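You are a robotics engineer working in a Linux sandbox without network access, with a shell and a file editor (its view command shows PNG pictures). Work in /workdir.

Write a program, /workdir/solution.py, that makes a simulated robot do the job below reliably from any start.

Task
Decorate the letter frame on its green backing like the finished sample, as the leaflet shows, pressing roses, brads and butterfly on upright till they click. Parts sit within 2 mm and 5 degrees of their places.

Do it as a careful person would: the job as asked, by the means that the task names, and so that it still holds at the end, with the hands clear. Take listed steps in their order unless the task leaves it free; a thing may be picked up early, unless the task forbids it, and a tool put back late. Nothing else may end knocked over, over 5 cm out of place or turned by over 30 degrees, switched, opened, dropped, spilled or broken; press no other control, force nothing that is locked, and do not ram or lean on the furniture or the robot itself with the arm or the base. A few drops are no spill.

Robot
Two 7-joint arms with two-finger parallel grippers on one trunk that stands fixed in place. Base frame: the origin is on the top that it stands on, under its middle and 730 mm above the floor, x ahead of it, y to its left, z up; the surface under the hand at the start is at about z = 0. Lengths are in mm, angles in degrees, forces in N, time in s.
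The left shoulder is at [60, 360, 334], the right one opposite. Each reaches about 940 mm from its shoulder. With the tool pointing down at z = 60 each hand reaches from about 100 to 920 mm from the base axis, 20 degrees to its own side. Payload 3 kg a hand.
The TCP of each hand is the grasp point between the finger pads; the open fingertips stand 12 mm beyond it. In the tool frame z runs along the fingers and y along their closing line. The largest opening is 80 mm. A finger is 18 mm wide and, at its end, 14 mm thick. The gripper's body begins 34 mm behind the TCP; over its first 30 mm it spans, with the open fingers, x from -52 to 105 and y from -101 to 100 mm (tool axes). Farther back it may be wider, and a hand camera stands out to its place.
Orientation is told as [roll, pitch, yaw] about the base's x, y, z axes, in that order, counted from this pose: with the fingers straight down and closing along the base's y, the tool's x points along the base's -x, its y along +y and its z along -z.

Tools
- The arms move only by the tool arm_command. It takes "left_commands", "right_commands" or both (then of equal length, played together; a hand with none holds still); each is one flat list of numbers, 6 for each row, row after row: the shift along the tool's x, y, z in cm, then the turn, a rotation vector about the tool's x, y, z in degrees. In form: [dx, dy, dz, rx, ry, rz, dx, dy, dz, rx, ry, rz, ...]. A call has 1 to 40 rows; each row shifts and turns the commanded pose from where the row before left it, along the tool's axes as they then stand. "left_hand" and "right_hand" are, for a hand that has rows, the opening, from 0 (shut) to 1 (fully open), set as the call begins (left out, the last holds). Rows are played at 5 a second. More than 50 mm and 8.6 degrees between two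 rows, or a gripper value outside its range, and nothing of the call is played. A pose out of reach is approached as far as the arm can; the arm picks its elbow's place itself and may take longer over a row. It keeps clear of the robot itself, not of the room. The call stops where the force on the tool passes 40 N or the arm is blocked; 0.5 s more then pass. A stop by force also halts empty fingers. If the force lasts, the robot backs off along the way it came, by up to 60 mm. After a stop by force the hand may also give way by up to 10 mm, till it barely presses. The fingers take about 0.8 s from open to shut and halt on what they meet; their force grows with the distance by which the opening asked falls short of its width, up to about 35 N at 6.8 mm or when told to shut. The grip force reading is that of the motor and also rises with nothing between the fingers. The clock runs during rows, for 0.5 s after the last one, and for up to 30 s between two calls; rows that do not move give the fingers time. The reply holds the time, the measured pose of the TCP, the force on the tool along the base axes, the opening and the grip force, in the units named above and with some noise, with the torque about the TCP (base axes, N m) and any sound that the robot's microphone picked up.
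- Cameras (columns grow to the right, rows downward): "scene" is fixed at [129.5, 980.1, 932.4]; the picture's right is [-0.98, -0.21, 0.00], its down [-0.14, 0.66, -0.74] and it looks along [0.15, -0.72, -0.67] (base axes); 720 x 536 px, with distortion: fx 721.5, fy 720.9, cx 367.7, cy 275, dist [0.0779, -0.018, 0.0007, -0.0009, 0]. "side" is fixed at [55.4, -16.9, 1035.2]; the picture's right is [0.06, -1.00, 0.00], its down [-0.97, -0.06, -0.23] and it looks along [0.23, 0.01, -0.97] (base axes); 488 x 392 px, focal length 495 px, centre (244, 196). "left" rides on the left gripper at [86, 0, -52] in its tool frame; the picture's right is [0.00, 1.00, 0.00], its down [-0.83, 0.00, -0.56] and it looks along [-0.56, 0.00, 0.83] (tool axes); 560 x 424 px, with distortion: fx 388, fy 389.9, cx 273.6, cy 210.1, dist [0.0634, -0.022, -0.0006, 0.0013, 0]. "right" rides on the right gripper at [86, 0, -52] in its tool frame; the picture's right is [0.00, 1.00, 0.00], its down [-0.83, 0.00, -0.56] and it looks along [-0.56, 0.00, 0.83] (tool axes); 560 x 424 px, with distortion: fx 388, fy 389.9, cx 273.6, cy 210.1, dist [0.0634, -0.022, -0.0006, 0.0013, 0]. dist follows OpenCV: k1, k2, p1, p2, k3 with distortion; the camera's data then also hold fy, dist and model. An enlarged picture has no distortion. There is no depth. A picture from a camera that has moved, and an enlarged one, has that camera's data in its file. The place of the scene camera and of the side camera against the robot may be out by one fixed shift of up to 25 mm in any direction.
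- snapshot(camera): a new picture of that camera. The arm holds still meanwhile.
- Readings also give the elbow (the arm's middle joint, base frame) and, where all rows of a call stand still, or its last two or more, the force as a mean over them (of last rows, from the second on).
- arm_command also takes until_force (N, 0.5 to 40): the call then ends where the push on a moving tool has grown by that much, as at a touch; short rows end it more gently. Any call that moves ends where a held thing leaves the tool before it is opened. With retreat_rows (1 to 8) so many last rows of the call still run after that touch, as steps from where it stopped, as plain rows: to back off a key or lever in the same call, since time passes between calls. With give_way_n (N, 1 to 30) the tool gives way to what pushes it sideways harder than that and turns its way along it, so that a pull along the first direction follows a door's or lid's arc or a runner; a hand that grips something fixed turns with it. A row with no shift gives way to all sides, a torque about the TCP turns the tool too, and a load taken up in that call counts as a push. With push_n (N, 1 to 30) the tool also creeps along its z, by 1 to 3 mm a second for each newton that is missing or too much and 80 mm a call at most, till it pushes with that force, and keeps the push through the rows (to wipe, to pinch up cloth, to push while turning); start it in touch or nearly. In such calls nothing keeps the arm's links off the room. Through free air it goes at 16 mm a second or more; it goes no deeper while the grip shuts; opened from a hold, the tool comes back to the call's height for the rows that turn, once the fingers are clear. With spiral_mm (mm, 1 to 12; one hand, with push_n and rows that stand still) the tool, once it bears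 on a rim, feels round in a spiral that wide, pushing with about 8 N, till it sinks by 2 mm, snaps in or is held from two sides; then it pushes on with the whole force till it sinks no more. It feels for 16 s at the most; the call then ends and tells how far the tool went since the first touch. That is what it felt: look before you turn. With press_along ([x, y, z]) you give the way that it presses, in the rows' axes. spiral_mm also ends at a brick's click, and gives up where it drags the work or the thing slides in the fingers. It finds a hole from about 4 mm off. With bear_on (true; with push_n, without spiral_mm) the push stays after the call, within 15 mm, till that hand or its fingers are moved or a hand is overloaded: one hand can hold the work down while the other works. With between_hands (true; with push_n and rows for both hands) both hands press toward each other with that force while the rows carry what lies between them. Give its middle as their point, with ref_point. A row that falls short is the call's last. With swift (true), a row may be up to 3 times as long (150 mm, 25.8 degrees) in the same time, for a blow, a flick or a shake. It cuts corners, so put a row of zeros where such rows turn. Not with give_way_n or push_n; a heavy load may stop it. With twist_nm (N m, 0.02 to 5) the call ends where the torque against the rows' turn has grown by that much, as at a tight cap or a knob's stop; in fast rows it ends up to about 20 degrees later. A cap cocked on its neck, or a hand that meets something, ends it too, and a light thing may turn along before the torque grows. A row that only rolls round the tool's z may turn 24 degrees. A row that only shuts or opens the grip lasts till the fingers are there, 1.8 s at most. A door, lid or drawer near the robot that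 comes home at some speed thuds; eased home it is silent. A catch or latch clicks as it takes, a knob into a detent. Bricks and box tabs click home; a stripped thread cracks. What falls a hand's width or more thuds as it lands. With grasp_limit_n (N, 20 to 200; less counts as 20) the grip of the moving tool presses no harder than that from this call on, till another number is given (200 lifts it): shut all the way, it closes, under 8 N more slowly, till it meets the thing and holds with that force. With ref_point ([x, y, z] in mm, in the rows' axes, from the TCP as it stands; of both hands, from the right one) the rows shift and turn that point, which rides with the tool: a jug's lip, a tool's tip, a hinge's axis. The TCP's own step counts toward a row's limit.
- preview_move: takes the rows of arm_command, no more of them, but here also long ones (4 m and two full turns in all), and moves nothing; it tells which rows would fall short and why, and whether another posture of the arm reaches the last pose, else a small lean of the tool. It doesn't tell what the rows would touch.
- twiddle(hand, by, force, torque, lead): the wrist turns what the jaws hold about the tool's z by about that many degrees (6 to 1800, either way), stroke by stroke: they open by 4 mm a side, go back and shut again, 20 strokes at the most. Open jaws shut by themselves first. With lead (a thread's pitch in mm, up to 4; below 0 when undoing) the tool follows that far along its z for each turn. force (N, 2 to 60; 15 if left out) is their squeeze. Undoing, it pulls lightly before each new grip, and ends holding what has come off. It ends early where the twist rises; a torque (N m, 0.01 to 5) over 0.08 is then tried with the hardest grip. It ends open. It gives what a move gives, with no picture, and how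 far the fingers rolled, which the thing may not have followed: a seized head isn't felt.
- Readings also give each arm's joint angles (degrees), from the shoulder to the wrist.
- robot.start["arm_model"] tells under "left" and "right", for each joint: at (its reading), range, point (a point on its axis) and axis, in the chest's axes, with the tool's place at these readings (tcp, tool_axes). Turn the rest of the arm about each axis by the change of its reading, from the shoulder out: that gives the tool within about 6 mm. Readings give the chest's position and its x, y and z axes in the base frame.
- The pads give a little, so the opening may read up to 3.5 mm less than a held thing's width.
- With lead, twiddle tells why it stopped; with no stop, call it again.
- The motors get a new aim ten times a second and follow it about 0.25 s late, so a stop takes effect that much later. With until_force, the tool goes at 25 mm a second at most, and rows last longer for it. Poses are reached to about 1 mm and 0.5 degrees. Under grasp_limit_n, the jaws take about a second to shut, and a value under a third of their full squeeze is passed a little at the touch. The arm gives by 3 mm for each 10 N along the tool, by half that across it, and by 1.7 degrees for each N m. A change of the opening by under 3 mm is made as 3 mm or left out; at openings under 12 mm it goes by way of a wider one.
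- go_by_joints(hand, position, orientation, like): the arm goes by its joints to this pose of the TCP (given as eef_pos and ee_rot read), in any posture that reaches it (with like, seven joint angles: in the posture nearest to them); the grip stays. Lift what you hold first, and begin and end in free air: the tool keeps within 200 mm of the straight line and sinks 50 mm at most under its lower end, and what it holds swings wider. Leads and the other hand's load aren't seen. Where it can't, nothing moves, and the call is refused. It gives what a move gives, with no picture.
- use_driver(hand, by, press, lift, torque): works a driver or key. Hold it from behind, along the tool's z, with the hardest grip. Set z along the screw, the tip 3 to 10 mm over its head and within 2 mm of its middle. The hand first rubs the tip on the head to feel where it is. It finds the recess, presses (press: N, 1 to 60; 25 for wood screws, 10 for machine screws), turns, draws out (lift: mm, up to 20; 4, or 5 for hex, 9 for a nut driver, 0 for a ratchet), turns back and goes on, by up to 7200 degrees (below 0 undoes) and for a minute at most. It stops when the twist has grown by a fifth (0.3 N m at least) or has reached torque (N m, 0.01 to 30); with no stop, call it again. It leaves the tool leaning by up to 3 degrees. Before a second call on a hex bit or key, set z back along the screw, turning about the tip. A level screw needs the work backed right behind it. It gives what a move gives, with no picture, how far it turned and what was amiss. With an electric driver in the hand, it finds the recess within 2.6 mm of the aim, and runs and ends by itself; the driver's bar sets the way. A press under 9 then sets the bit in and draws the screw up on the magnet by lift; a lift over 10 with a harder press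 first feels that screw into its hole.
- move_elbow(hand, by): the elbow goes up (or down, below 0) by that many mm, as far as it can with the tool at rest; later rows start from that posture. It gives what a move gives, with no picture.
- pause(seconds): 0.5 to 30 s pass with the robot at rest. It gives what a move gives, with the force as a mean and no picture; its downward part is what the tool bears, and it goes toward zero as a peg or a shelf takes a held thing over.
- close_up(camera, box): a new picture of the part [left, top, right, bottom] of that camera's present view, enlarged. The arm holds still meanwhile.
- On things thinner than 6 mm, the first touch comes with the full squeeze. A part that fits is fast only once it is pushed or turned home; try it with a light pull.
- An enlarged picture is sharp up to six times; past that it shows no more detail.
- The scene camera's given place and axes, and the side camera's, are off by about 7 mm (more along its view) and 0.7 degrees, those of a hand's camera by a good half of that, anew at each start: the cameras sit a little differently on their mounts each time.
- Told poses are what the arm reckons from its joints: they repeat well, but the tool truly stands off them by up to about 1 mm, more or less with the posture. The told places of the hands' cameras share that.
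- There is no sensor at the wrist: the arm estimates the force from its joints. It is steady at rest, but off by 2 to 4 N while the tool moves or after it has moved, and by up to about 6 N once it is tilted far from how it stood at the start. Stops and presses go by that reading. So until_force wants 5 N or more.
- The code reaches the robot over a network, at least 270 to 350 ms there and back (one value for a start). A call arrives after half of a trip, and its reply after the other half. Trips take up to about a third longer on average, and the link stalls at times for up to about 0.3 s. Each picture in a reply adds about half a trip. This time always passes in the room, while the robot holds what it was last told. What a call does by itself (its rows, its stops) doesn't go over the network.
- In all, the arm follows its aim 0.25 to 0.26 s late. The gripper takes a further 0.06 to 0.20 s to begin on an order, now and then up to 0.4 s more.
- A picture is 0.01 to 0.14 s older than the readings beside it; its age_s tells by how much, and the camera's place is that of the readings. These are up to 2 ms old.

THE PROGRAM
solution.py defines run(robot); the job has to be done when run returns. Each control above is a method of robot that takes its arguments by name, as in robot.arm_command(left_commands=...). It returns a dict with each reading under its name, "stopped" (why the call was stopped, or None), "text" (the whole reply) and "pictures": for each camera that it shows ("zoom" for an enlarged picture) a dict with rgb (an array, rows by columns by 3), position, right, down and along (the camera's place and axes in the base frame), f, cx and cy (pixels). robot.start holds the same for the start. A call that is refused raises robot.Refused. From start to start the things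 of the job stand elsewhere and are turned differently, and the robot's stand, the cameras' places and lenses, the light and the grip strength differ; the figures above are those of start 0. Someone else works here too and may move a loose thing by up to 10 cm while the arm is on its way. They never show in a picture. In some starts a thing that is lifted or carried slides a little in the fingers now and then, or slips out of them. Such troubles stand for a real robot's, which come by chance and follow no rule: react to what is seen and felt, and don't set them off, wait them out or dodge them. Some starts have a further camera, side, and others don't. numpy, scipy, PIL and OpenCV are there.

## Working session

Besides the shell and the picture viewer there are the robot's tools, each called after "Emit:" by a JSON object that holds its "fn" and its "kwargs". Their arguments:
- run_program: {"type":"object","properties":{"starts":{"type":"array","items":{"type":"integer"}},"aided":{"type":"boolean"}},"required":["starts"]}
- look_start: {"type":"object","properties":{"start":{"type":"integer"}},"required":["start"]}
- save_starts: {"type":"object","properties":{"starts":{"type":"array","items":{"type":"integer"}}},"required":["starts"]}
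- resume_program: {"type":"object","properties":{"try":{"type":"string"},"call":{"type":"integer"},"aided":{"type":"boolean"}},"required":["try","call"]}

Start 0 reads:
t: 0.0
left_eef_pos: [525.4, 193.1, 289.2]
left_ee_rot: [0.0, 0.0, 0.0]
left_wrist_force: [0.0, 0.0, 0.0]
left_ft_torque: [0.0, 0.0, 0.0]
left_opening: 80.0
left_finger_force: 0.1
left_joint angles: [14.8, -6.2, 4.9, 132.4, 0.7, 53.7, 19.3]
left_elbow: [103.9, 341.1, 657.0]
right_eef_pos: [596.2, -340.5, 311.8]
right_ee_rot: [0.0, 0.0, 0.0]
right_wrist_force: [0.0, 0.0, 0.0]
right_ft_torque: [0.0, 0.0, 0.0]
right_opening: 80.0
right_finger_force: 0.0
right_joint angles: [1.3, -0.7, 0.7, 122.5, 0.0, 58.2, 2.0]
right_elbow: [139.0, -357.0, 651.0]
chest position: [-0.0, -0.2, 334.1]
chest axes: [[1.0, 0.0004, 0.0], [-0.0004, 1.0, 0.0], [0.0, 0.0, 1.0]]
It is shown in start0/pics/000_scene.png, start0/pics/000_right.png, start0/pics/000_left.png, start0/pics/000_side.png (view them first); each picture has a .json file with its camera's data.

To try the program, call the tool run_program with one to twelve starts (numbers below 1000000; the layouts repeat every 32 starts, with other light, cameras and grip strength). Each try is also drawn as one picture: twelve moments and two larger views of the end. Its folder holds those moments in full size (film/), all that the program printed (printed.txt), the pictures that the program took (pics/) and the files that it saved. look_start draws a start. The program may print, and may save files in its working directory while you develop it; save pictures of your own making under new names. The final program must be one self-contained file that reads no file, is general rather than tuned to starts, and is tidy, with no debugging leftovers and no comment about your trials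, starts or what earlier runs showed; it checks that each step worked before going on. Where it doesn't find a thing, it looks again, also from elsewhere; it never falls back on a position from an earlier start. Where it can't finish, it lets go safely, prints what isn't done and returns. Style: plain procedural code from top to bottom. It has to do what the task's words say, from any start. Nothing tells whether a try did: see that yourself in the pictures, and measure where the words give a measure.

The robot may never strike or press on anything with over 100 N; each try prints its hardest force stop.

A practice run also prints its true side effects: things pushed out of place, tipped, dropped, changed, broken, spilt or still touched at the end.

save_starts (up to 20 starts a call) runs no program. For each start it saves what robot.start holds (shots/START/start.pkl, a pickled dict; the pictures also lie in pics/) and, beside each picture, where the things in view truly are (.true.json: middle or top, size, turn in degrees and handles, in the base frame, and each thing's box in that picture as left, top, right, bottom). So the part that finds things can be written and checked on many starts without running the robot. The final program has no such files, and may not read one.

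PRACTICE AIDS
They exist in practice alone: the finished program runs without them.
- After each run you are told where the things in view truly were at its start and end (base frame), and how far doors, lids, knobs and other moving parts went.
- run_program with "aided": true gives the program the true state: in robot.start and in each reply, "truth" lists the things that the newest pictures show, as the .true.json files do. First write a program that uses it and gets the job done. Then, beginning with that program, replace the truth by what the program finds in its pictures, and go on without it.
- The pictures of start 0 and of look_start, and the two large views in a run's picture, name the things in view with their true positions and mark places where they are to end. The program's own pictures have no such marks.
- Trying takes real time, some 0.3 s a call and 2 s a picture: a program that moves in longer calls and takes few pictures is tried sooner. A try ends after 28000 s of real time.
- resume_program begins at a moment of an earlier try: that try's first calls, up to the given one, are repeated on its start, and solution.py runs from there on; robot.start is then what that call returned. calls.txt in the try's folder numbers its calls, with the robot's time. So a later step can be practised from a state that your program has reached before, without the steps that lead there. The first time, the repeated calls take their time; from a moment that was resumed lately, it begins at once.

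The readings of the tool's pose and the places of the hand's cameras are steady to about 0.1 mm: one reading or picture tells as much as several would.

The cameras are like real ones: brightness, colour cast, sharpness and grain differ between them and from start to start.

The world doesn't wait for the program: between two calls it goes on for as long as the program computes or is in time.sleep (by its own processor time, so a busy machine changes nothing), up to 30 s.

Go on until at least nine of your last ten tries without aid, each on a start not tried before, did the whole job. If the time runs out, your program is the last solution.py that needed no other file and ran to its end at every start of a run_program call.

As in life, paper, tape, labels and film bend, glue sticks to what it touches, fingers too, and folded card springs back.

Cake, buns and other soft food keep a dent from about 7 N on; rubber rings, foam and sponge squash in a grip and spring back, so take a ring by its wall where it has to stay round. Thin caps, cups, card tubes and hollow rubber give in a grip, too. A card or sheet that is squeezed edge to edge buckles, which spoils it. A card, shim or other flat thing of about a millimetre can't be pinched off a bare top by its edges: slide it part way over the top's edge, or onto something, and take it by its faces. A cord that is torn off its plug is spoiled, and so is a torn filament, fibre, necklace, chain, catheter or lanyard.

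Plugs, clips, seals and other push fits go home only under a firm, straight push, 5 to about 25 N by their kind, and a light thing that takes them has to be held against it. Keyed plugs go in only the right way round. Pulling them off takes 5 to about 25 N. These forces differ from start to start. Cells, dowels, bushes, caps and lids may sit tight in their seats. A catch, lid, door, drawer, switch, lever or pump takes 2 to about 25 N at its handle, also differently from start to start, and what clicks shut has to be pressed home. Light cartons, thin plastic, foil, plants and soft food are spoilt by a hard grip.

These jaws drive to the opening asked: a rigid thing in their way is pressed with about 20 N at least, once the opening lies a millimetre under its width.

```bash
cd /workdir; ls -laR . | head -50; cat start0/pics/*.json; nproc; free -g; python3 -c "import cv2, numpy, scipy; print(cv2.__version__, numpy.__version__, scipy.__version__)"
```

```text
.:
total 16
drwxr-xr-x  4 agent agent 4096 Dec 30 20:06 .
drwxr-xr-x 22 root  root  4096 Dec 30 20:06 ..
drwxr-xr-x  2 agent agent 4096 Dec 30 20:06 pics
drwxr-xr-x  3 agent agent 4096 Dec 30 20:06 start0

./pics:
total 8
drwxr-xr-x 2 agent agent 4096 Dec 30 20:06 .
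drwxr-xr-x 4 agent agent 4096 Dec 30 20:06 ..

./start0:
total 12
drwxr-xr-x 3 agent agent 4096 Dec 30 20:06 .
drwxr-xr-x 4 agent agent 4096 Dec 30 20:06 ..
drwxr-xr-x 2 agent agent 4096 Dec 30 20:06 pics

./start0/pics:
total 1540
drwxr-xr-x 2 agent agent   4096 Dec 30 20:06 .
drwxr-xr-x 3 agent agent   4096 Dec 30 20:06 ..
-rw-r--r-- 1 agent agent    271 Jan  1  1970 000_left.json
-rw-r--r-- 1 agent agent 278379 Jan  1  1970 000_left.png
-rw-r--r-- 1 agent agent    272 Jan  1  1970 000_right.json
-rw-r--r-- 1 agent agent 376166 Jan  1  1970 000_right.png
-rw-r--r-- 1 agent agent    274 Jan  1  1970 000_scene.json
-rw-r--r-- 1 agent agent 590522 Jan  1  1970 000_scene.png
-rw-r--r-- 1 agent agent    192 Jan  1  1970 000_side.json
-rw-r--r-- 1 agent agent 300021 Jan  1  1970 000_side.png
{"position": [439.0, 193.3, 340.9], "right": [-0.0016, 1.0, -0.0012], "down": [0.8266, 0.002, 0.5628], "along": [0.5628, -0.0001, -0.8266], "f": 388.0, "cx": 273.6, "cy": 210.1, "fy": 389.9, "dist": [0.0634, -0.022, -0.0006, 0.0013, 0], "model": "radial", "age_s": 0.016}{"position": [509.8, -339.3, 362.4], "right": [-0.0014, 1.0, -0.0008], "down": [0.8263, 0.0016, 0.5631], "along": [0.5631, 0.0001, -0.8263], "f": 388.0, "cx": 273.6, "cy": 210.1, "fy": 389.9, "dist": [0.0634, -0.022, -0.0006, 0.0013, 0], "model": "radial", "age_s": 0.039}{"position": [129.5, 980.1, 932.4], "right": [-0.9779, -0.2093, 0.0], "down": [-0.1412, 0.6596, -0.7382], "along": [0.1545, -0.7219, -0.6746], "f": 721.5, "cx": 367.7, "cy": 275.0, "fy": 720.9, "dist": [0.0779, -0.018, 0.0007, -0.0009, 0], "model": "radial", "age_s": 0.035}{"position": [55.4, -16.9, 1035.2], "right": [0.057, -0.9984, 0.0], "down": [-0.972, -0.0555, -0.2281], "along": [0.2278, 0.013, -0.9736], "f": 495.1, "cx": 244.0, "cy": 196.0, "age_s":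 0.049}2
               total        used        free      shared  buff/cache   available
Mem:               3           0           3           0           0           3
Swap:              0           0           0
4.12.0 2.3.5 1.16.1
```

View /workdir/start0/pics/000_scene.png

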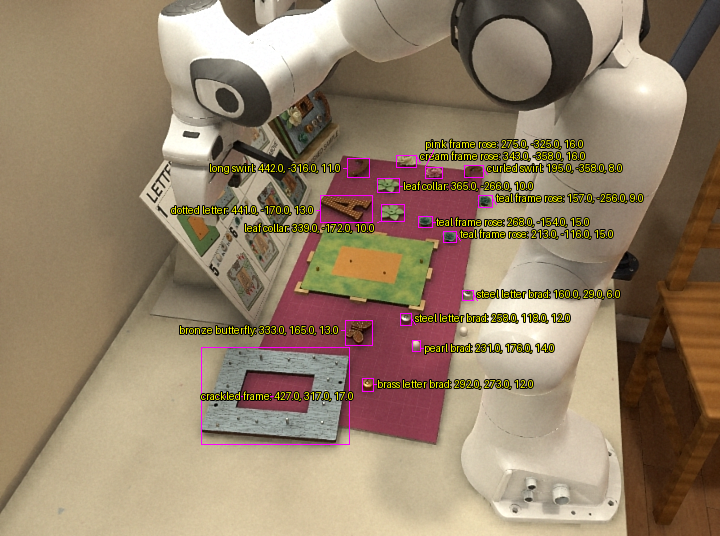

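View /workdir/start0/pics/000_right.png

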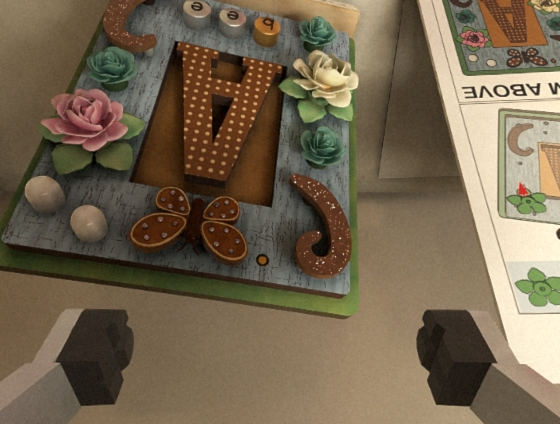

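View /workdir/start0/pics/000_left.png

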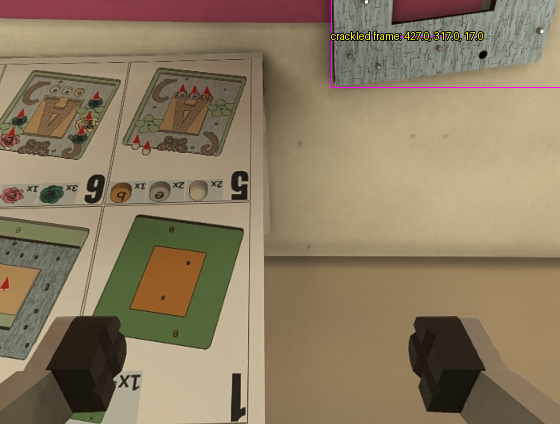

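View /workdir/start0/pics/000_side.png

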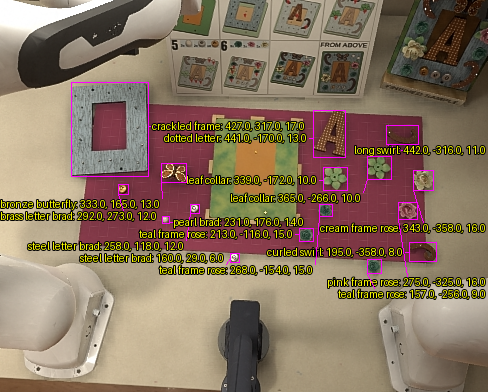

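Emit:
{"fn": "save_starts", "kwargs": {"starts": [0,1,2,3,4,5,6,7,8,9,10,11,12,13,14,15,16,17,18,19]}}

```text
shots/0: start.pkl, pics/000_scene.true.json, pics/000_right.true.json, pics/000_left.true.json, pics/000_side.true.json
shots/1: start.pkl, pics/000_scene.true.json, pics/000_right.true.json, pics/000_left.true.json, pics/000_side.true.json
shots/2: start.pkl, pics/000_scene.true.json, pics/000_right.true.json, pics/000_left.true.json, pics/000_side.true.json
shots/3: start.pkl, pics/000_scene.true.json, pics/000_right.true.json, pics/000_left.true.json, pics/000_side.true.json
shots/4: start.pkl, pics/000_scene.true.json, pics/000_right.true.json, pics/000_left.true.json, pics/000_side.true.json
shots/5: start.pkl, pics/000_scene.true.json, pics/000_right.true.json, pics/000_left.true.json, pics/000_side.true.json
shots/6: start.pkl, pics/000_scene.true.json, pics/000_right.true.json, pics/000_left.true.json, pics/000_side.true.json
shots/7: start.pkl, pics/000_scene.true.json, pics/000_right.true.json, pics/000_left.true.json, pics/000_side.true.json
shots/8: start.pkl, pics/000_scene.true.json, pics/000_right.true.json, pics/000_left.true.json, pics/000_side.true.json
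shots/9: start.pkl, pics/000_scene.true.json, pics/000_right.true.json, pics/000_left.true.json, pics/000_side.true.json
shots/10: start.pkl, pics/000_scene.true.json, pics/000_right.true.json, pics/000_left.true.json, pics/000_side.true.json
shots/11: start.pkl, pics/000_scene.true.json, pics/000_right.true.json, pics/000_left.true.json, pics/000_side.true.json
shots/12: start.pkl, pics/000_scene.true.json, pics/000_right.true.json, pics/000_left.true.json, pics/000_side.true.json
shots/13: start.pkl, pics/000_scene.true.json, pics/000_right.true.json, pics/000_left.true.json, pics/000_side.true.json
shots/14: start.pkl, pics/000_scene.true.json, pics/000_right.true.json, pics/000_left.true.json, pics/000_side.true.json
shots/15: start.pkl, pics/000_scene.true.json, pics/000_right.true.json, pics/000_left.true.json, pics/000_side.true.json
shots/16: start.pkl, pics/000_scene.true.json, pics/000_right.true.json, pics/000_left.true.json, pics/000_side.true.json
shots/17: start.pkl, pics/000_scene.true.json, pics/000_right.true.json, pics/000_left.true.json, pics/000_side.true.json
shots/18: start.pkl, pics/000_scene.true.json, pics/000_right.true.json, pics/000_left.true.json, pics/000_side.true.json
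shots/19: start.pkl, pics/000_scene.true.json, pics/000_right.true.json, pics/000_left.true.json, pics/000_side.true.json
```

```bash
cd /workdir; ls shots/0 shots/0/pics; cat shots/0/pics/000_scene.true.json; echo; cat shots/0/pics/000_side.true.json; echo; cat shots/0/pics/000_right.true.json; python3 -c "
import pickle
s=pickle.load(open('shots/0/start.pkl','rb'))
for k,v in s.items():
    if k=='pictures':
        for c,p in v.items(): print(c,{a:(b if a!='rgb' else b.shape) for a,b in p.items()})
    else: print(k,':',v)
"
```

```text
shots/0:
pics
start.pkl

shots/0/pics:
000_left.json
000_left.png
000_left.true.json
000_right.json
000_right.png
000_right.true.json
000_scene.json
000_scene.png
000_scene.true.json
000_side.json
000_side.png
000_side.true.json
{"time_s": 0.0, "things": [{"name": "crackled frame", "centre": [427.0, 317.0, 17.0], "size": [164.0, 204.0, 21.0], "yaw": -83.0, "tilt": 0, "foot_top_z": [6.0, 27.0], "box": [201, 347, 349, 444]}, {"name": "dotted letter", "centre": [441.0, -170.0, 13.0], "size": [68.0, 98.0, 14.0], "yaw": -102.0, "tilt": 0, "foot_top_z": [6.0, 20.0], "box": [320, 195, 372, 222]}, {"name": "curled swirl", "centre": [195.0, -358.0, 8.0], "size": [34.0, 56.0, 10.0], "yaw": 145.0, "tilt": 11, "foot_top_z": [-3.0, 19.0], "box": [464, 165, 483, 177]}, {"name": "long swirl", "centre": [442.0, -316.0, 11.0], "size": [35.0, 69.0, 10.0], "yaw": 174.0, "tilt": 0, "foot_top_z": [6.0, 16.0], "box": [347, 158, 369, 177]}, {"name": "leaf collar", "centre": [339.0, -172.0, 10.0], "size": [49.0, 51.0, 8.0], "yaw": 120.0, "tilt": 0, "foot_top_z": [6.0, 14.0], "box": [381, 204, 404, 221]}, {"name": "leaf collar", "centre": [365.0, -266.0, 10.0], "size": [49.0, 51.0, 8.0], "yaw": -165.0, "tilt": 0, "foot_top_z": [6.0, 14.0], "box": [377, 178,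 399, 192]}, {"name": "cream frame rose", "centre": [343.0, -358.0, 16.0], "size": [36.0, 36.0, 21.0], "yaw": 39.0, "tilt": 0, "foot_top_z": [6.0, 27.0], "box": [396, 155, 416, 167]}, {"name": "pink frame rose", "centre": [275.0, -325.0, 16.0], "size": [32.0, 32.0, 19.0], "yaw": -90.0, "tilt": 0, "foot_top_z": [6.0, 25.0], "box": [425, 167, 442, 178]}, {"name": "teal frame rose", "centre": [213.0, -116.0, 15.0], "size": [24.0, 24.0, 17.0], "yaw": 84.0, "tilt": 0, "foot_top_z": [6.0, 23.0], "box": [443, 231, 456, 242]}, {"name": "teal frame rose", "centre": [268.0, -154.0, 15.0], "size": [24.0, 24.0, 17.0], "yaw": -15.0, "tilt": 0, "foot_top_z": [6.0, 23.0], "box": [418, 216, 432, 227]}, {"name": "teal frame rose", "centre": [157.0, -256.0, 9.0], "size": [24.0, 24.0, 17.0], "yaw": 135.0, "tilt": 0, "foot_top_z": [0.0, 17.0], "box": [478, 195, 492, 207]}, {"name": "bronze butterfly", "centre": [333.0, 165.0, 13.0], "size": [55.0, 34.0, 14.0], "yaw": 80.0, "tilt": 0, "foot_top_z": [6.0, 21.0], "box": [345, 320, 372, 345]}, {"name": "brass letter brad", "centre": [292.0, 273.0, 12.0], "size": [18.0, 18.0, 11.0], "yaw": 157.0, "tilt": 0, "foot_top_z": [6.0, 17.0], "box": [362, 378, 373, 391]}, {"name": "steel letter brad", "centre": [258.0, 118.0, 12.0], "size": [18.0, 18.0, 11.0], "yaw": 174.0, "tilt": 0, "foot_top_z": [6.0, 17.0], "box": [400, 313, 411, 325]}, {"name": "steel letter brad", "centre": [160.0, 29.0, 6.0], "size": [18.0, 18.0, 11.0], "yaw": -63.0, "tilt": 0, "foot_top_z": [0.0, 11.0], "box": [462, 290, 473, 300]}, {"name": "pearl brad", "centre": [231.0, 176.0, 14.0], "size": [14.0, 14.0, 15.0], "yaw": -19.0, "tilt": 0, "foot_top_z": [6.0, 21.0], "box": [412, 340, 420, 351]}]}
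{"time_s": 0.0, "things": [{"name": "crackled frame", "centre": [427.0, 317.0, 17.0], "size": [164.0, 204.0, 21.0], "yaw": -83.0, "tilt": 0, "foot_top_z": [6.0, 27.0], "box": [71, 82, 148, 176]}, {"name": "dotted letter", "centre": [441.0, -170.0, 13.0], "size": [68.0, 98.0, 14.0], "yaw": -102.0, "tilt": 0, "foot_top_z": [6.0, 20.0], "box": [313, 110, 345, 157]}, {"name": "curled swirl", "centre": [195.0, -358.0, 8.0], "size": [34.0, 56.0, 10.0], "yaw": 145.0, "tilt": 11, "foot_top_z": [-3.0, 19.0], "box": [409, 242, 436, 261]}, {"name": "long swirl", "centre": [442.0, -316.0, 11.0], "size": [35.0, 69.0, 10.0], "yaw": 174.0, "tilt": 0, "foot_top_z": [6.0, 16.0], "box": [386, 125, 418, 144]}, {"name": "leaf collar", "centre": [339.0, -172.0, 10.0], "size": [49.0, 51.0, 8.0], "yaw": 120.0, "tilt": 0, "foot_top_z": [6.0, 14.0], "box": [323, 167, 347, 190]}, {"name": "leaf collar", "centre": [365.0, -266.0, 10.0], "size": [49.0, 51.0, 8.0], "yaw": -165.0, "tilt": 0, "foot_top_z": [6.0, 14.0], "box": [367, 156, 391, 179]}, {"name": "cream frame rose", "centre": [343.0, -358.0, 16.0], "size": [36.0, 36.0, 21.0], "yaw": 39.0, "tilt": 0, "foot_top_z": [6.0, 27.0], "box": [413, 170, 433, 190]}, {"name": "pink frame rose", "centre": [275.0, -325.0, 16.0], "size": [32.0, 32.0, 19.0], "yaw": -90.0, "tilt": 0, "foot_top_z": [6.0, 25.0], "box": [398, 202, 417, 219]}, {"name": "teal frame rose", "centre": [213.0, -116.0, 15.0], "size": [24.0, 24.0, 17.0], "yaw": 84.0, "tilt": 0, "foot_top_z": [6.0, 23.0], "box": [299, 228, 313, 241]}, {"name": "teal frame rose", "centre": [268.0, -154.0, 15.0], "size": [24.0, 24.0, 17.0], "yaw": -15.0, "tilt": 0, "foot_top_z": [6.0, 23.0], "box": [319, 204, 332, 216]}, {"name": "teal frame rose", "centre": [157.0, -256.0, 9.0], "size": [24.0, 24.0, 17.0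], "yaw": 135.0, "tilt": 0, "foot_top_z": [0.0, 17.0], "box": [367, 259, 381, 273]}, {"name": "bronze butterfly", "centre": [333.0, 165.0, 13.0], "size": [55.0, 34.0, 14.0], "yaw": 80.0, "tilt": 0, "foot_top_z": [6.0, 21.0], "box": [161, 163, 186, 182]}, {"name": "brass letter brad", "centre": [292.0, 273.0, 12.0], "size": [18.0, 18.0, 11.0], "yaw": 157.0, "tilt": 0, "foot_top_z": [6.0, 17.0], "box": [118, 184, 128, 194]}, {"name": "steel letter brad", "centre": [258.0, 118.0, 12.0], "size": [18.0, 18.0, 11.0], "yaw": 174.0, "tilt": 0, "foot_top_z": [6.0, 17.0], "box": [190, 204, 199, 213]}, {"name": "steel letter brad", "centre": [160.0, 29.0, 6.0], "size": [18.0, 18.0, 11.0], "yaw": -63.0, "tilt": 0, "foot_top_z": [0.0, 11.0], "box": [230, 253, 239, 262]}, {"name": "pearl brad", "centre": [231.0, 176.0, 14.0], "size": [14.0, 14.0, 15.0], "yaw": -19.0, "tilt": 0, "foot_top_z": [6.0, 21.0], "box": [162, 216, 169, 223]}]}
{"time_s": 0.0, "things": [{"name": "crackled frame", "centre": [427.0, 317.0, 17.0], "size": [164.0, 204.0, 21.0], "yaw": -83.0, "tilt": 0, "foot_top_z": [6.0, 27.0]}, {"name": "dotted letter", "centre": [441.0, -170.0, 13.0], "size": [68.0, 98.0, 14.0], "yaw": -102.0, "tilt": 0, "foot_top_z": [6.0, 20.0]}, {"name": "curled swirl", "centre": [195.0, -358.0, 8.0], "size": [34.0, 56.0, 10.0], "yaw": 145.0, "tilt": 11, "foot_top_z": [-3.0, 19.0]}, {"name": "long swirl", "centre": [442.0, -316.0, 11.0], "size": [35.0, 69.0, 10.0], "yaw": 174.0, "tilt": 0, "foot_top_z": [6.0, 16.0]}, {"name": "leaf collar", "centre": [339.0, -172.0, 10.0], "size": [49.0, 51.0, 8.0], "yaw": 120.0, "tilt": 0, "foot_top_z": [6.0, 14.0]}, {"name": "leaf collar", "centre": [365.0, -266.0, 10.0], "size": [49.0, 51.0, 8.0], "yaw": -165.0, "tilt": 0, "foot_top_z": [6.0, 14.0]}, {"name":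 "cream frame rose", "centre": [343.0, -358.0, 16.0], "size": [36.0, 36.0, 21.0], "yaw": 39.0, "tilt": 0, "foot_top_z": [6.0, 27.0]}, {"name": "pink frame rose", "centre": [275.0, -325.0, 16.0], "size": [32.0, 32.0, 19.0], "yaw": -90.0, "tilt": 0, "foot_top_z": [6.0, 25.0]}, {"name": "teal frame rose", "centre": [213.0, -116.0, 15.0], "size": [24.0, 24.0, 17.0], "yaw": 84.0, "tilt": 0, "foot_top_z": [6.0, 23.0]}, {"name": "teal frame rose", "centre": [268.0, -154.0, 15.0], "size": [24.0, 24.0, 17.0], "yaw": -15.0, "tilt": 0, "foot_top_z": [6.0, 23.0]}, {"name": "teal frame rose", "centre": [157.0, -256.0, 9.0], "size": [24.0, 24.0, 17.0], "yaw": 135.0, "tilt": 0, "foot_top_z": [0.0, 17.0]}, {"name": "bronze butterfly", "centre": [333.0, 165.0, 13.0], "size": [55.0, 34.0, 14.0], "yaw": 80.0, "tilt": 0, "foot_top_z": [6.0, 21.0]}, {"name": "brass letter brad", "centre": [292.0, 273.0, 12.0], "size": [18.0, 18.0, 11.0], "yaw": 157.0, "tilt": 0, "foot_top_z": [6.0, 17.0]}, {"name": "steel letter brad", "centre": [258.0, 118.0, 12.0], "size": [18.0, 18.0, 11.0], "yaw": 174.0, "tilt": 0, "foot_top_z": [6.0, 17.0]}, {"name": "steel letter brad", "centre": [160.0, 29.0, 6.0], "size": [18.0, 18.0, 11.0], "yaw": -63.0, "tilt": 0, "foot_top_z": [0.0, 11.0]}, {"name": "pearl brad", "centre": [231.0, 176.0, 14.0], "size": [14.0, 14.0, 15.0], "yaw": -19.0, "tilt": 0, "foot_top_z": [6.0, 21.0]}]}stopped : None
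text : t: 0.0
left_eef_pos: [525.4, 193.1, 289.2]
left_ee_rot: [0.0, 0.0, 0.0]
left_wrist_force: [0.0, 0.0, 0.0]
left_ft_torque: [0.0, 0.0, 0.0]
left_opening: 80.0
left_finger_force: 0.1
left_joint angles: [14.8, -6.2, 4.9, 132.4, 0.7, 53.7, 19.3]
left_elbow: [103.9, 341.1, 657.0]
right_eef_pos: [596.2, -340.5, 311.8]
right_ee_rot: [0.0, 0.0, 0.0]
right_wrist_force: [0.0, 0.0, 0.0]
right_ft_torque: [0.0, 0.0, 0.0]
right_opening: 80.0
right_finger_force: 0.0
right_joint angles: [1.3, -0.7, 0.7, 122.5, 0.0, 58.2, 2.0]
right_elbow: [139.0, -357.0, 651.0]
chest position: [-0.0, -0.2, 334.1]
chest axes: [[1.0, 0.0004, 0.0], [-0.0004, 1.0, 0.0], [0.0, 0.0, 1.0]]
t : 0.0
left_eef_pos : [525.4, 193.1, 289.2]
left_ee_rot : [0.0, 0.0, 0.0]
left_wrist_force : [0.0, 0.0, 0.0]
left_ft_torque : [0.0, 0.0, 0.0]
left_opening : 80.0
left_finger_force : 0.1
left_joint angles : [14.8, -6.2, 4.9, 132.4, 0.7, 53.7, 19.3]
left_elbow : [103.9, 341.1, 657.0]
right_eef_pos : [596.2, -340.5, 311.8]
right_ee_rot : [0.0, 0.0, 0.0]
right_wrist_force : [0.0, 0.0, 0.0]
right_ft_torque : [0.0, 0.0, 0.0]
right_opening : 80.0
right_finger_force : 0.0
right_joint angles : [1.3, -0.7, 0.7, 122.5, 0.0, 58.2, 2.0]
right_elbow : [139.0, -357.0, 651.0]
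chest position : [-0.0, -0.2, 334.1]
chest axes : [[1.0, 0.0004, 0.0], [-0.0004, 1.0, 0.0], [0.0, 0.0, 1.0]]
scene {'position': array([129.5, 980.1, 932.4]), 'right': array([-0.9779, -0.2093,  0.    ]), 'down': array([-0.1412,  0.6596, -0.7382]), 'along': array([ 0.1545, -0.7219, -0.6746]), 'f': 721.5, 'cx': 367.7, 'cy': 275.0, 'fy': 720.9, 'dist': array([ 0.0779, -0.018 ,  0.0007, -0.0009,  0.    ]), 'model': 'radial', 'age_s': 0.035, 'rgb': (536, 720, 3)}
right {'position': array([ 509.8, -339.3,  362.4]), 'right': array([-1.4e-03,  1.0e+00, -8.0e-04]), 'down': array([0.8263, 0.0016, 0.5631]), 'along': array([ 5.631e-01,  1.000e-04, -8.263e-01]), 'f': 388.0, 'cx': 273.6, 'cy': 210.1, 'fy': 389.9, 'dist': array([ 0.0634, -0.022 , -0.0006,  0.0013,  0.    ]), 'model': 'radial', 'age_s': 0.039, 'rgb': (424, 560, 3)}
left {'position': array([439. , 193.3, 340.9]), 'right': array([-0.0016,  1.    , -0.0012]), 'down': array([0.8266, 0.002 , 0.5628]), 'along': array([ 5.628e-01, -1.000e-04, -8.266e-01]), 'f': 388.0, 'cx': 273.6, 'cy': 210.1, 'fy': 389.9, 'dist': array([ 0.0634, -0.022 , -0.0006,  0.0013,  0.    ]), 'model': 'radial', 'age_s': 0.016, 'rgb': (424, 560, 3)}
side {'position': array([  55.4,  -16.9, 1035.2]), 'right': array([ 0.057 , -0.9984,  0.    ]), 'down': array([-0.972 , -0.0555, -0.2281]), 'along': array([ 0.2278,  0.013 , -0.9736]), 'f': 495.1, 'cx': 244.0, 'cy': 196.0, 'age_s': 0.049, 'rgb': (392, 488, 3)}
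arm_model : {'left': {'at': [14.82, -6.17, 4.87, 132.43, 0.66, 53.7, 19.28], 'range': [[-164.0, 164.0], [-99.0, 99.0], [-164.0, 164.0], [6.0, 174.0], [-164.0, 164.0], [-33.0, 179.0], [-209.0, 119.0]], 'point': [[60.0, 360.0, 0.0], [60.0, 360.0, 0.0], [27.2, 368.7, 314.2], [104.4, 341.0, 323.0], [442.4, 221.8, 162.3], [442.4, 221.8, 162.3], [525.4, 192.8, 55.3]], 'axis': [[0.0, 0.0, -1.0], [0.2558, 0.9667, 0.0], [0.1039, -0.0275, -0.9942], [0.3364, 0.9417, 0.0091], [-0.7609, 0.2661, 0.5918], [0.33, 0.944, -0.0001], [-0.0002, 0.0002, 1.0]], 'slides': [False, False, False, False, False, False, False], 'tcp': [525.5, 192.8, -44.7], 'tool_axes': [[-1.0, -0.0002, -0.0002], [-0.0002, 1.0, -0.0002], [0.0002, -0.0002, -1.0]]}, 'right': {'at': [1.32, -0.71, 0.73, 122.51, 0.02, 58.19, 2.03], 'range': [[-164.0, 164.0], [-99.0, 99.0], [-164.0, 164.0], [6.0, 174.0], [-164.0, 164.0], [-33.0, 179.0], [-209.0, 119.0]], 'point': [[60.0, -360.0, 0.0], [60.0, -360.0, 0.0], [56.1, -360.1, 316.0], [138.5, -357.1, 317.0], [508.1, -343.9, 184.8], [508.1, -343.9, 184.8], [596.1, -340.8, 77.9]], 'axis': [[0.0, 0.0, 1.0], [-0.0231, 0.9997, 0.0], [-0.0124, -0.0003, 0.9999], [-0.0358, 0.9994, -0.0002], [0.8494, 0.0303, -0.5269], [-0.0356, 0.9994, 0.0002], [0.0003, 0.0002, -1.0]], 'slides': [False, False, False, False, False, False, False], 'tcp': [596.1, -340.8, -22.1], 'tool_axes': [[-1.0, -0.0002, -0.0003], [-0.0002, 1.0, 0.0002], [0.0003, 0.0002, -1.0]]}}
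```

Emit:
{"fn": "save_starts", "kwargs": {"starts": [20,21,22,23,24,25,26,27,28,29,30,31]}}

```text
shots/20: start.pkl, pics/000_scene.true.json, pics/000_right.true.json, pics/000_left.true.json, pics/000_side.true.json
shots/21: start.pkl, pics/000_scene.true.json, pics/000_right.true.json, pics/000_left.true.json, pics/000_side.true.json
shots/22: start.pkl, pics/000_scene.true.json, pics/000_right.true.json, pics/000_left.true.json, pics/000_side.true.json
shots/23: start.pkl, pics/000_scene.true.json, pics/000_right.true.json, pics/000_left.true.json, pics/000_side.true.json
shots/24: start.pkl, pics/000_scene.true.json, pics/000_right.true.json, pics/000_left.true.json, pics/000_side.true.json
shots/25: start.pkl, pics/000_scene.true.json, pics/000_right.true.json, pics/000_left.true.json, pics/000_side.true.json
shots/26: start.pkl, pics/000_scene.true.json, pics/000_right.true.json, pics/000_left.true.json, pics/000_side.true.json
shots/27: start.pkl, pics/000_scene.true.json, pics/000_right.true.json, pics/000_left.true.json, pics/000_side.true.json
shots/28: start.pkl, pics/000_scene.true.json, pics/000_right.true.json, pics/000_left.true.json, pics/000_side.true.json
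shots/29: start.pkl, pics/000_scene.true.json, pics/000_right.true.json, pics/000_left.true.json, pics/000_side.true.json
shots/30: start.pkl, pics/000_scene.true.json, pics/000_right.true.json, pics/000_left.true.json, pics/000_side.true.json
shots/31: start.pkl, pics/000_scene.true.json, pics/000_right.true.json, pics/000_left.true.json, pics/000_side.true.json
```

```bash
cd /workdir; cat > montage.py <<'E'
import sys,cv2,numpy as np
def montage(ims,cols,scale=1.0):
    ims=[cv2.resize(i,None,fx=scale,fy=scale,interpolation=cv2.INTER_AREA if scale<1 else cv2.INTER_CUBIC) for i in ims]
    h=max(i.shape[0] for i in ims);w=max(i.shape[1] for i in ims)
    rows=(len(ims)+cols-1)//cols
    o=np.zeros((rows*h,cols*w,3),np.uint8)
    for k,i in enumerate(ims):
        if i.ndim==2:i=cv2.cvtColor(i,cv2.COLOR_GRAY2BGR)
        o[k//cols*h:k//cols*h+i.shape[0],k%cols*w:k%cols*w+i.shape[1]]=i
    return o
if __name__=='__main__':
    out,cols,scale=sys.argv[1],int(sys.argv[2]),float(sys.argv[3])
    cv2.imwrite(out,montage([cv2.imread(f) for f in sys.argv[4:]],cols,scale))
E
mkdir -p v; python3 montage.py v/a.png 3 0.9 shots/{1,2,3,4,5,6}/pics/000_scene.png; ls shots/*/pics/000_side.png | wc -l;  python3 montage.py v/b.png 4 1 $(ls shots/{1,2,3,4,5,6,7,8,9,10,11,12}/pics/000_side.png)
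python3 - <<'E'
import pickle,json
for s in range(32):
    S=pickle.load(open(f'/workdir/shots/{s}/start.pkl','rb'))
    print(s,list(S['pictures']),S['left_eef_pos'],S['right_eef_pos'],S['left_ee_rot'],S['right_ee_rot'],S['chest position'],S['pictures']['scene']['position'],S['pictures']['left']['f'],S['pictures']['left']['rgb'].shape)
E
```

```text
32
0 ['scene', 'right', 'left', 'side'] [525.4, 193.1, 289.2] [596.2, -340.5, 311.8] [0.0, 0.0, 0.0] [0.0, 0.0, 0.0] [-0.0, -0.2, 334.1] [129.5 980.1 932.4] 388.0 (424, 560, 3)
1 ['scene', 'right', 'left', 'side'] [611.3, -17.3, 332.5] [428.3, -477.8, 351.2] [0.0, 0.0, 0.0] [0.2, 0.0, 0.0] [-0.2, -0.1, 334.0] [  86.4 -175.2 1017.9] 388.0 (424, 560, 3)
2 ['scene', 'right', 'left', 'side'] [544.9, 43.5, 243.5] [437.3, -405.3, 318.1] [0.1, 0.1, 0.0] [-0.1, 0.0, 0.1] [-0.0, -0.1, 334.0] [443.5 628.9 692.9] 388.0 (424, 560, 3)
3 ['scene', 'right', 'left', 'side'] [547.3, 117.2, 264.4] [528.9, -273.7, 252.3] [0.0, 0.0, 0.0] [0.0, 0.0, 0.1] [0.1, 0.0, 334.0] [199.9 794.6 712.3] 388.0 (424, 560, 3)
4 ['scene', 'right', 'left', 'side'] [535.7, 324.8, 294.2] [634.0, -110.0, 256.0] [0.1, 0.1, -0.2] [0.0, 0.0, 0.0] [0.2, 0.0, 334.0] [469.  817.  646.6] 388.0 (424, 560, 3)
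5 ['scene', 'right', 'left', 'side'] [483.9, 33.3, 283.8] [535.1, -443.5, 257.0] [0.0, 0.0, 0.0] [0.0, 0.0, 0.1] [0.0, 0.0, 334.0] [599.  680.  688.7] 388.0 (424, 560, 3)
6 ['scene', 'right', 'left', 'side'] [580.0, -58.2, 303.4] [424.6, -499.0, 296.6] [0.0, 0.0, 0.1] [0.0, -0.1, 0.0] [-0.1, -0.1, 333.9] [161.8 666.  675.7] 388.0 (424, 560, 3)
7 ['scene', 'right', 'left', 'side'] [524.4, 246.1, 295.2] [600.8, -211.6, 251.3] [-0.1, -0.1, 0.1] [0.0, -0.1, -0.1] [0.0, -0.3, 334.2] [273.3 842.1 765.8] 388.0 (424, 560, 3)
8 ['scene', 'right', 'left', 'side'] [588.7, -99.6, 267.5] [401.9, -442.4, 287.5] [0.0, 0.0, 0.0] [0.0, -0.1, 0.0] [-0.1, -0.1, 334.0] [454.2 608.9 662.4] 388.0 (424, 560, 3)
9 ['scene', 'right', 'left', 'side'] [558.5, 373.1, 252.5] [554.5, -147.8, 324.0] [0.0, 0.0, 0.0] [0.0, 0.0, 0.0] [0.0, -0.1, 334.0] [193.4 757.2 773. ] 388.0 (424, 560, 3)
10 ['scene', 'right', 'left', 'side'] [619.3, 168.8, 268.6] [521.2, -289.7, 276.1] [0.0, 0.0, 0.0] [0.1, 0.1, 0.0] [0.0, -0.0, 333.9] [  51.8   42.7 1041.3] 388.0 (424, 560, 3)
11 ['scene', 'right', 'left', 'side'] [484.6, 24.0, 252.6] [433.0, -460.0, 350.8] [0.0, 0.0, 0.1] [0.0, 0.0, 0.0] [0.0, 0.1, 334.0] [318.3 596.4 734.9] 388.0 (424, 560, 3)
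12 ['scene', 'right', 'left', 'side'] [485.0, -4.4, 282.8] [378.9, -413.1, 295.4] [0.0, 0.0, 0.0] [0.0, 0.0, 0.0] [-0.0, 0.2, 333.9] [-84.8 315.  819.8] 388.0 (424, 560, 3)
13 ['scene', 'right', 'left', 'side'] [668.8, 143.0, 347.1] [469.3, -378.0, 305.6] [0.0, 0.1, 0.0] [-0.1, 0.3, 0.1] [0.1, -0.2, 333.9] [-96.3 298.2 878.2] 388.0 (424, 560, 3)
14 ['scene', 'right', 'left', 'side'] [570.8, -83.1, 326.9] [429.4, -451.0, 350.7] [0.0, 0.0, 0.0] [0.0, 0.1, 0.0] [-0.1, 0.0, 334.0] [-178.3  292.4  741. ] 388.0 (424, 560, 3)
15 ['scene', 'right', 'left', 'side'] [551.8, -93.0, 343.7] [474.6, -491.8, 282.6] [0.0, 0.0, 0.1] [-0.1, 0.1, 0.2] [0.0, 0.0, 334.2] [471.2 389.6 813.2] 388.0 (424, 560, 3)
16 ['scene', 'right', 'left', 'side'] [579.8, 244.4, 260.0] [502.5, -278.2, 251.9] [0.0, 0.0, 0.0] [0.0, 0.0, 0.0] [-0.1, -0.0, 334.2] [259.2 747.4 613.7] 388.0 (424, 560, 3)
17 ['scene', 'right', 'left', 'side'] [540.9, 143.9, 350.6] [583.5, -299.5, 284.9] [0.0, 0.0, 0.0] [0.0, 0.0, 0.0] [-0.0, -0.2, 333.9] [169.2 704.4 686.8] 388.0 (424, 560, 3)
18 ['scene', 'right', 'left', 'side'] [470.4, 118.8, 258.5] [506.3, -374.1, 276.4] [0.0, 0.0, 0.0] [0.0, -0.1, 0.1] [-0.1, -0.1, 334.1] [247.6 658.6 714.4] 388.0 (424, 560, 3)
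19 ['scene', 'right', 'left', 'side'] [455.7, 325.1, 302.4] [554.0, -80.3, 292.4] [0.0, 0.1, 0.0] [0.0, 0.0, 0.0] [0.1, 0.0, 333.9] [103.8 795.5 687.8] 388.0 (424, 560, 3)
20 ['scene', 'right', 'left', 'side'] [471.1, 279.7, 333.1] [635.5, -237.5, 319.4] [0.0, 0.0, 0.0] [0.0, 0.0, 0.0] [0.0, 0.1, 334.1] [  37.3 -100.1 1050.7] 388.0 (424, 560, 3)
21 ['scene', 'right', 'left', 'side'] [505.5, 250.3, 333.6] [594.3, -321.2, 268.3] [0.0, 0.0, 0.1] [0.0, 0.0, 0.1] [-0.0, -0.0, 334.1] [238.6 807.2 779.7] 388.0 (424, 560, 3)
22 ['scene', 'right', 'left', 'side'] [484.4, -27.9, 345.6] [372.1, -420.6, 271.8] [0.0, 0.0, 0.1] [0.0, 0.0, 0.0] [0.0, -0.0, 333.9] [370.3 471.  890.9] 388.0 (424, 560, 3)
23 ['scene', 'right', 'left', 'side'] [589.5, 75.7, 282.1] [487.1, -462.4, 269.9] [0.0, 0.0, 0.0] [0.0, 0.1, 0.0] [0.1, 0.1, 334.0] [407.1 720.1 722.6] 388.0 (424, 560, 3)
24 ['scene', 'right', 'left', 'side'] [504.4, 132.8, 323.1] [461.2, -238.1, 325.9] [0.0, 0.0, -0.1] [0.0, 0.0, 0.0] [0.2, -0.0, 334.0] [  50.9   57.  1121.4] 388.0 (424, 560, 3)
25 ['scene', 'right', 'left', 'side'] [618.6, 27.0, 342.2] [487.3, -430.6, 286.5] [0.0, 0.0, 0.0] [0.0, 0.0, 0.0] [-0.1, 0.1, 333.9] [162.4 750.6 383.1] 388.0 (424, 560, 3)
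26 ['scene', 'right', 'left', 'side'] [531.6, 386.9, 297.6] [570.6, -156.0, 250.6] [0.0, 0.0, 0.0] [0.1, -0.1, -0.1] [0.2, 0.2, 334.0] [ 256.3 1066.2  968.7] 388.0 (424, 560, 3)
27 ['scene', 'right', 'left', 'side'] [677.3, 128.8, 338.9] [512.3, -316.7, 302.4] [0.0, 0.0, 0.0] [0.0, 0.0, 0.1] [0.0, 0.1, 334.1] [463.4 619.2 834.4] 388.0 (424, 560, 3)
28 ['scene', 'right', 'left', 'side'] [648.3, 238.7, 303.9] [548.4, -309.1, 333.0] [0.0, 0.0, 0.0] [0.0, 0.0, 0.0] [-0.0, -0.1, 333.9] [110.1 761.7 714.6] 388.0 (424, 560, 3)
29 ['scene', 'right', 'left', 'side'] [537.9, -29.0, 292.9] [497.1, -435.5, 349.9] [0.0, 0.0, 0.1] [0.0, 0.0, 0.0] [-0.1, 0.0, 334.0] [348.5 614.8 680.2] 388.0 (424, 560, 3)
30 ['scene', 'right', 'left', 'side'] [535.6, 405.3, 256.5] [555.6, -145.1, 277.4] [0.0, 0.0, 0.0] [0.0, 0.0, -0.1] [0.1, 0.1, 334.2] [221.1 905.5 713.1] 388.0 (424, 560, 3)
31 ['scene', 'right', 'left', 'side'] [608.9, -75.7, 327.6] [395.8, -474.5, 292.3] [0.0, 0.0, 0.1] [0.0, 0.0, 0.0] [-0.1, -0.1, 334.3] [452.7 597.5 603.6] 388.0 (424, 560, 3)
```

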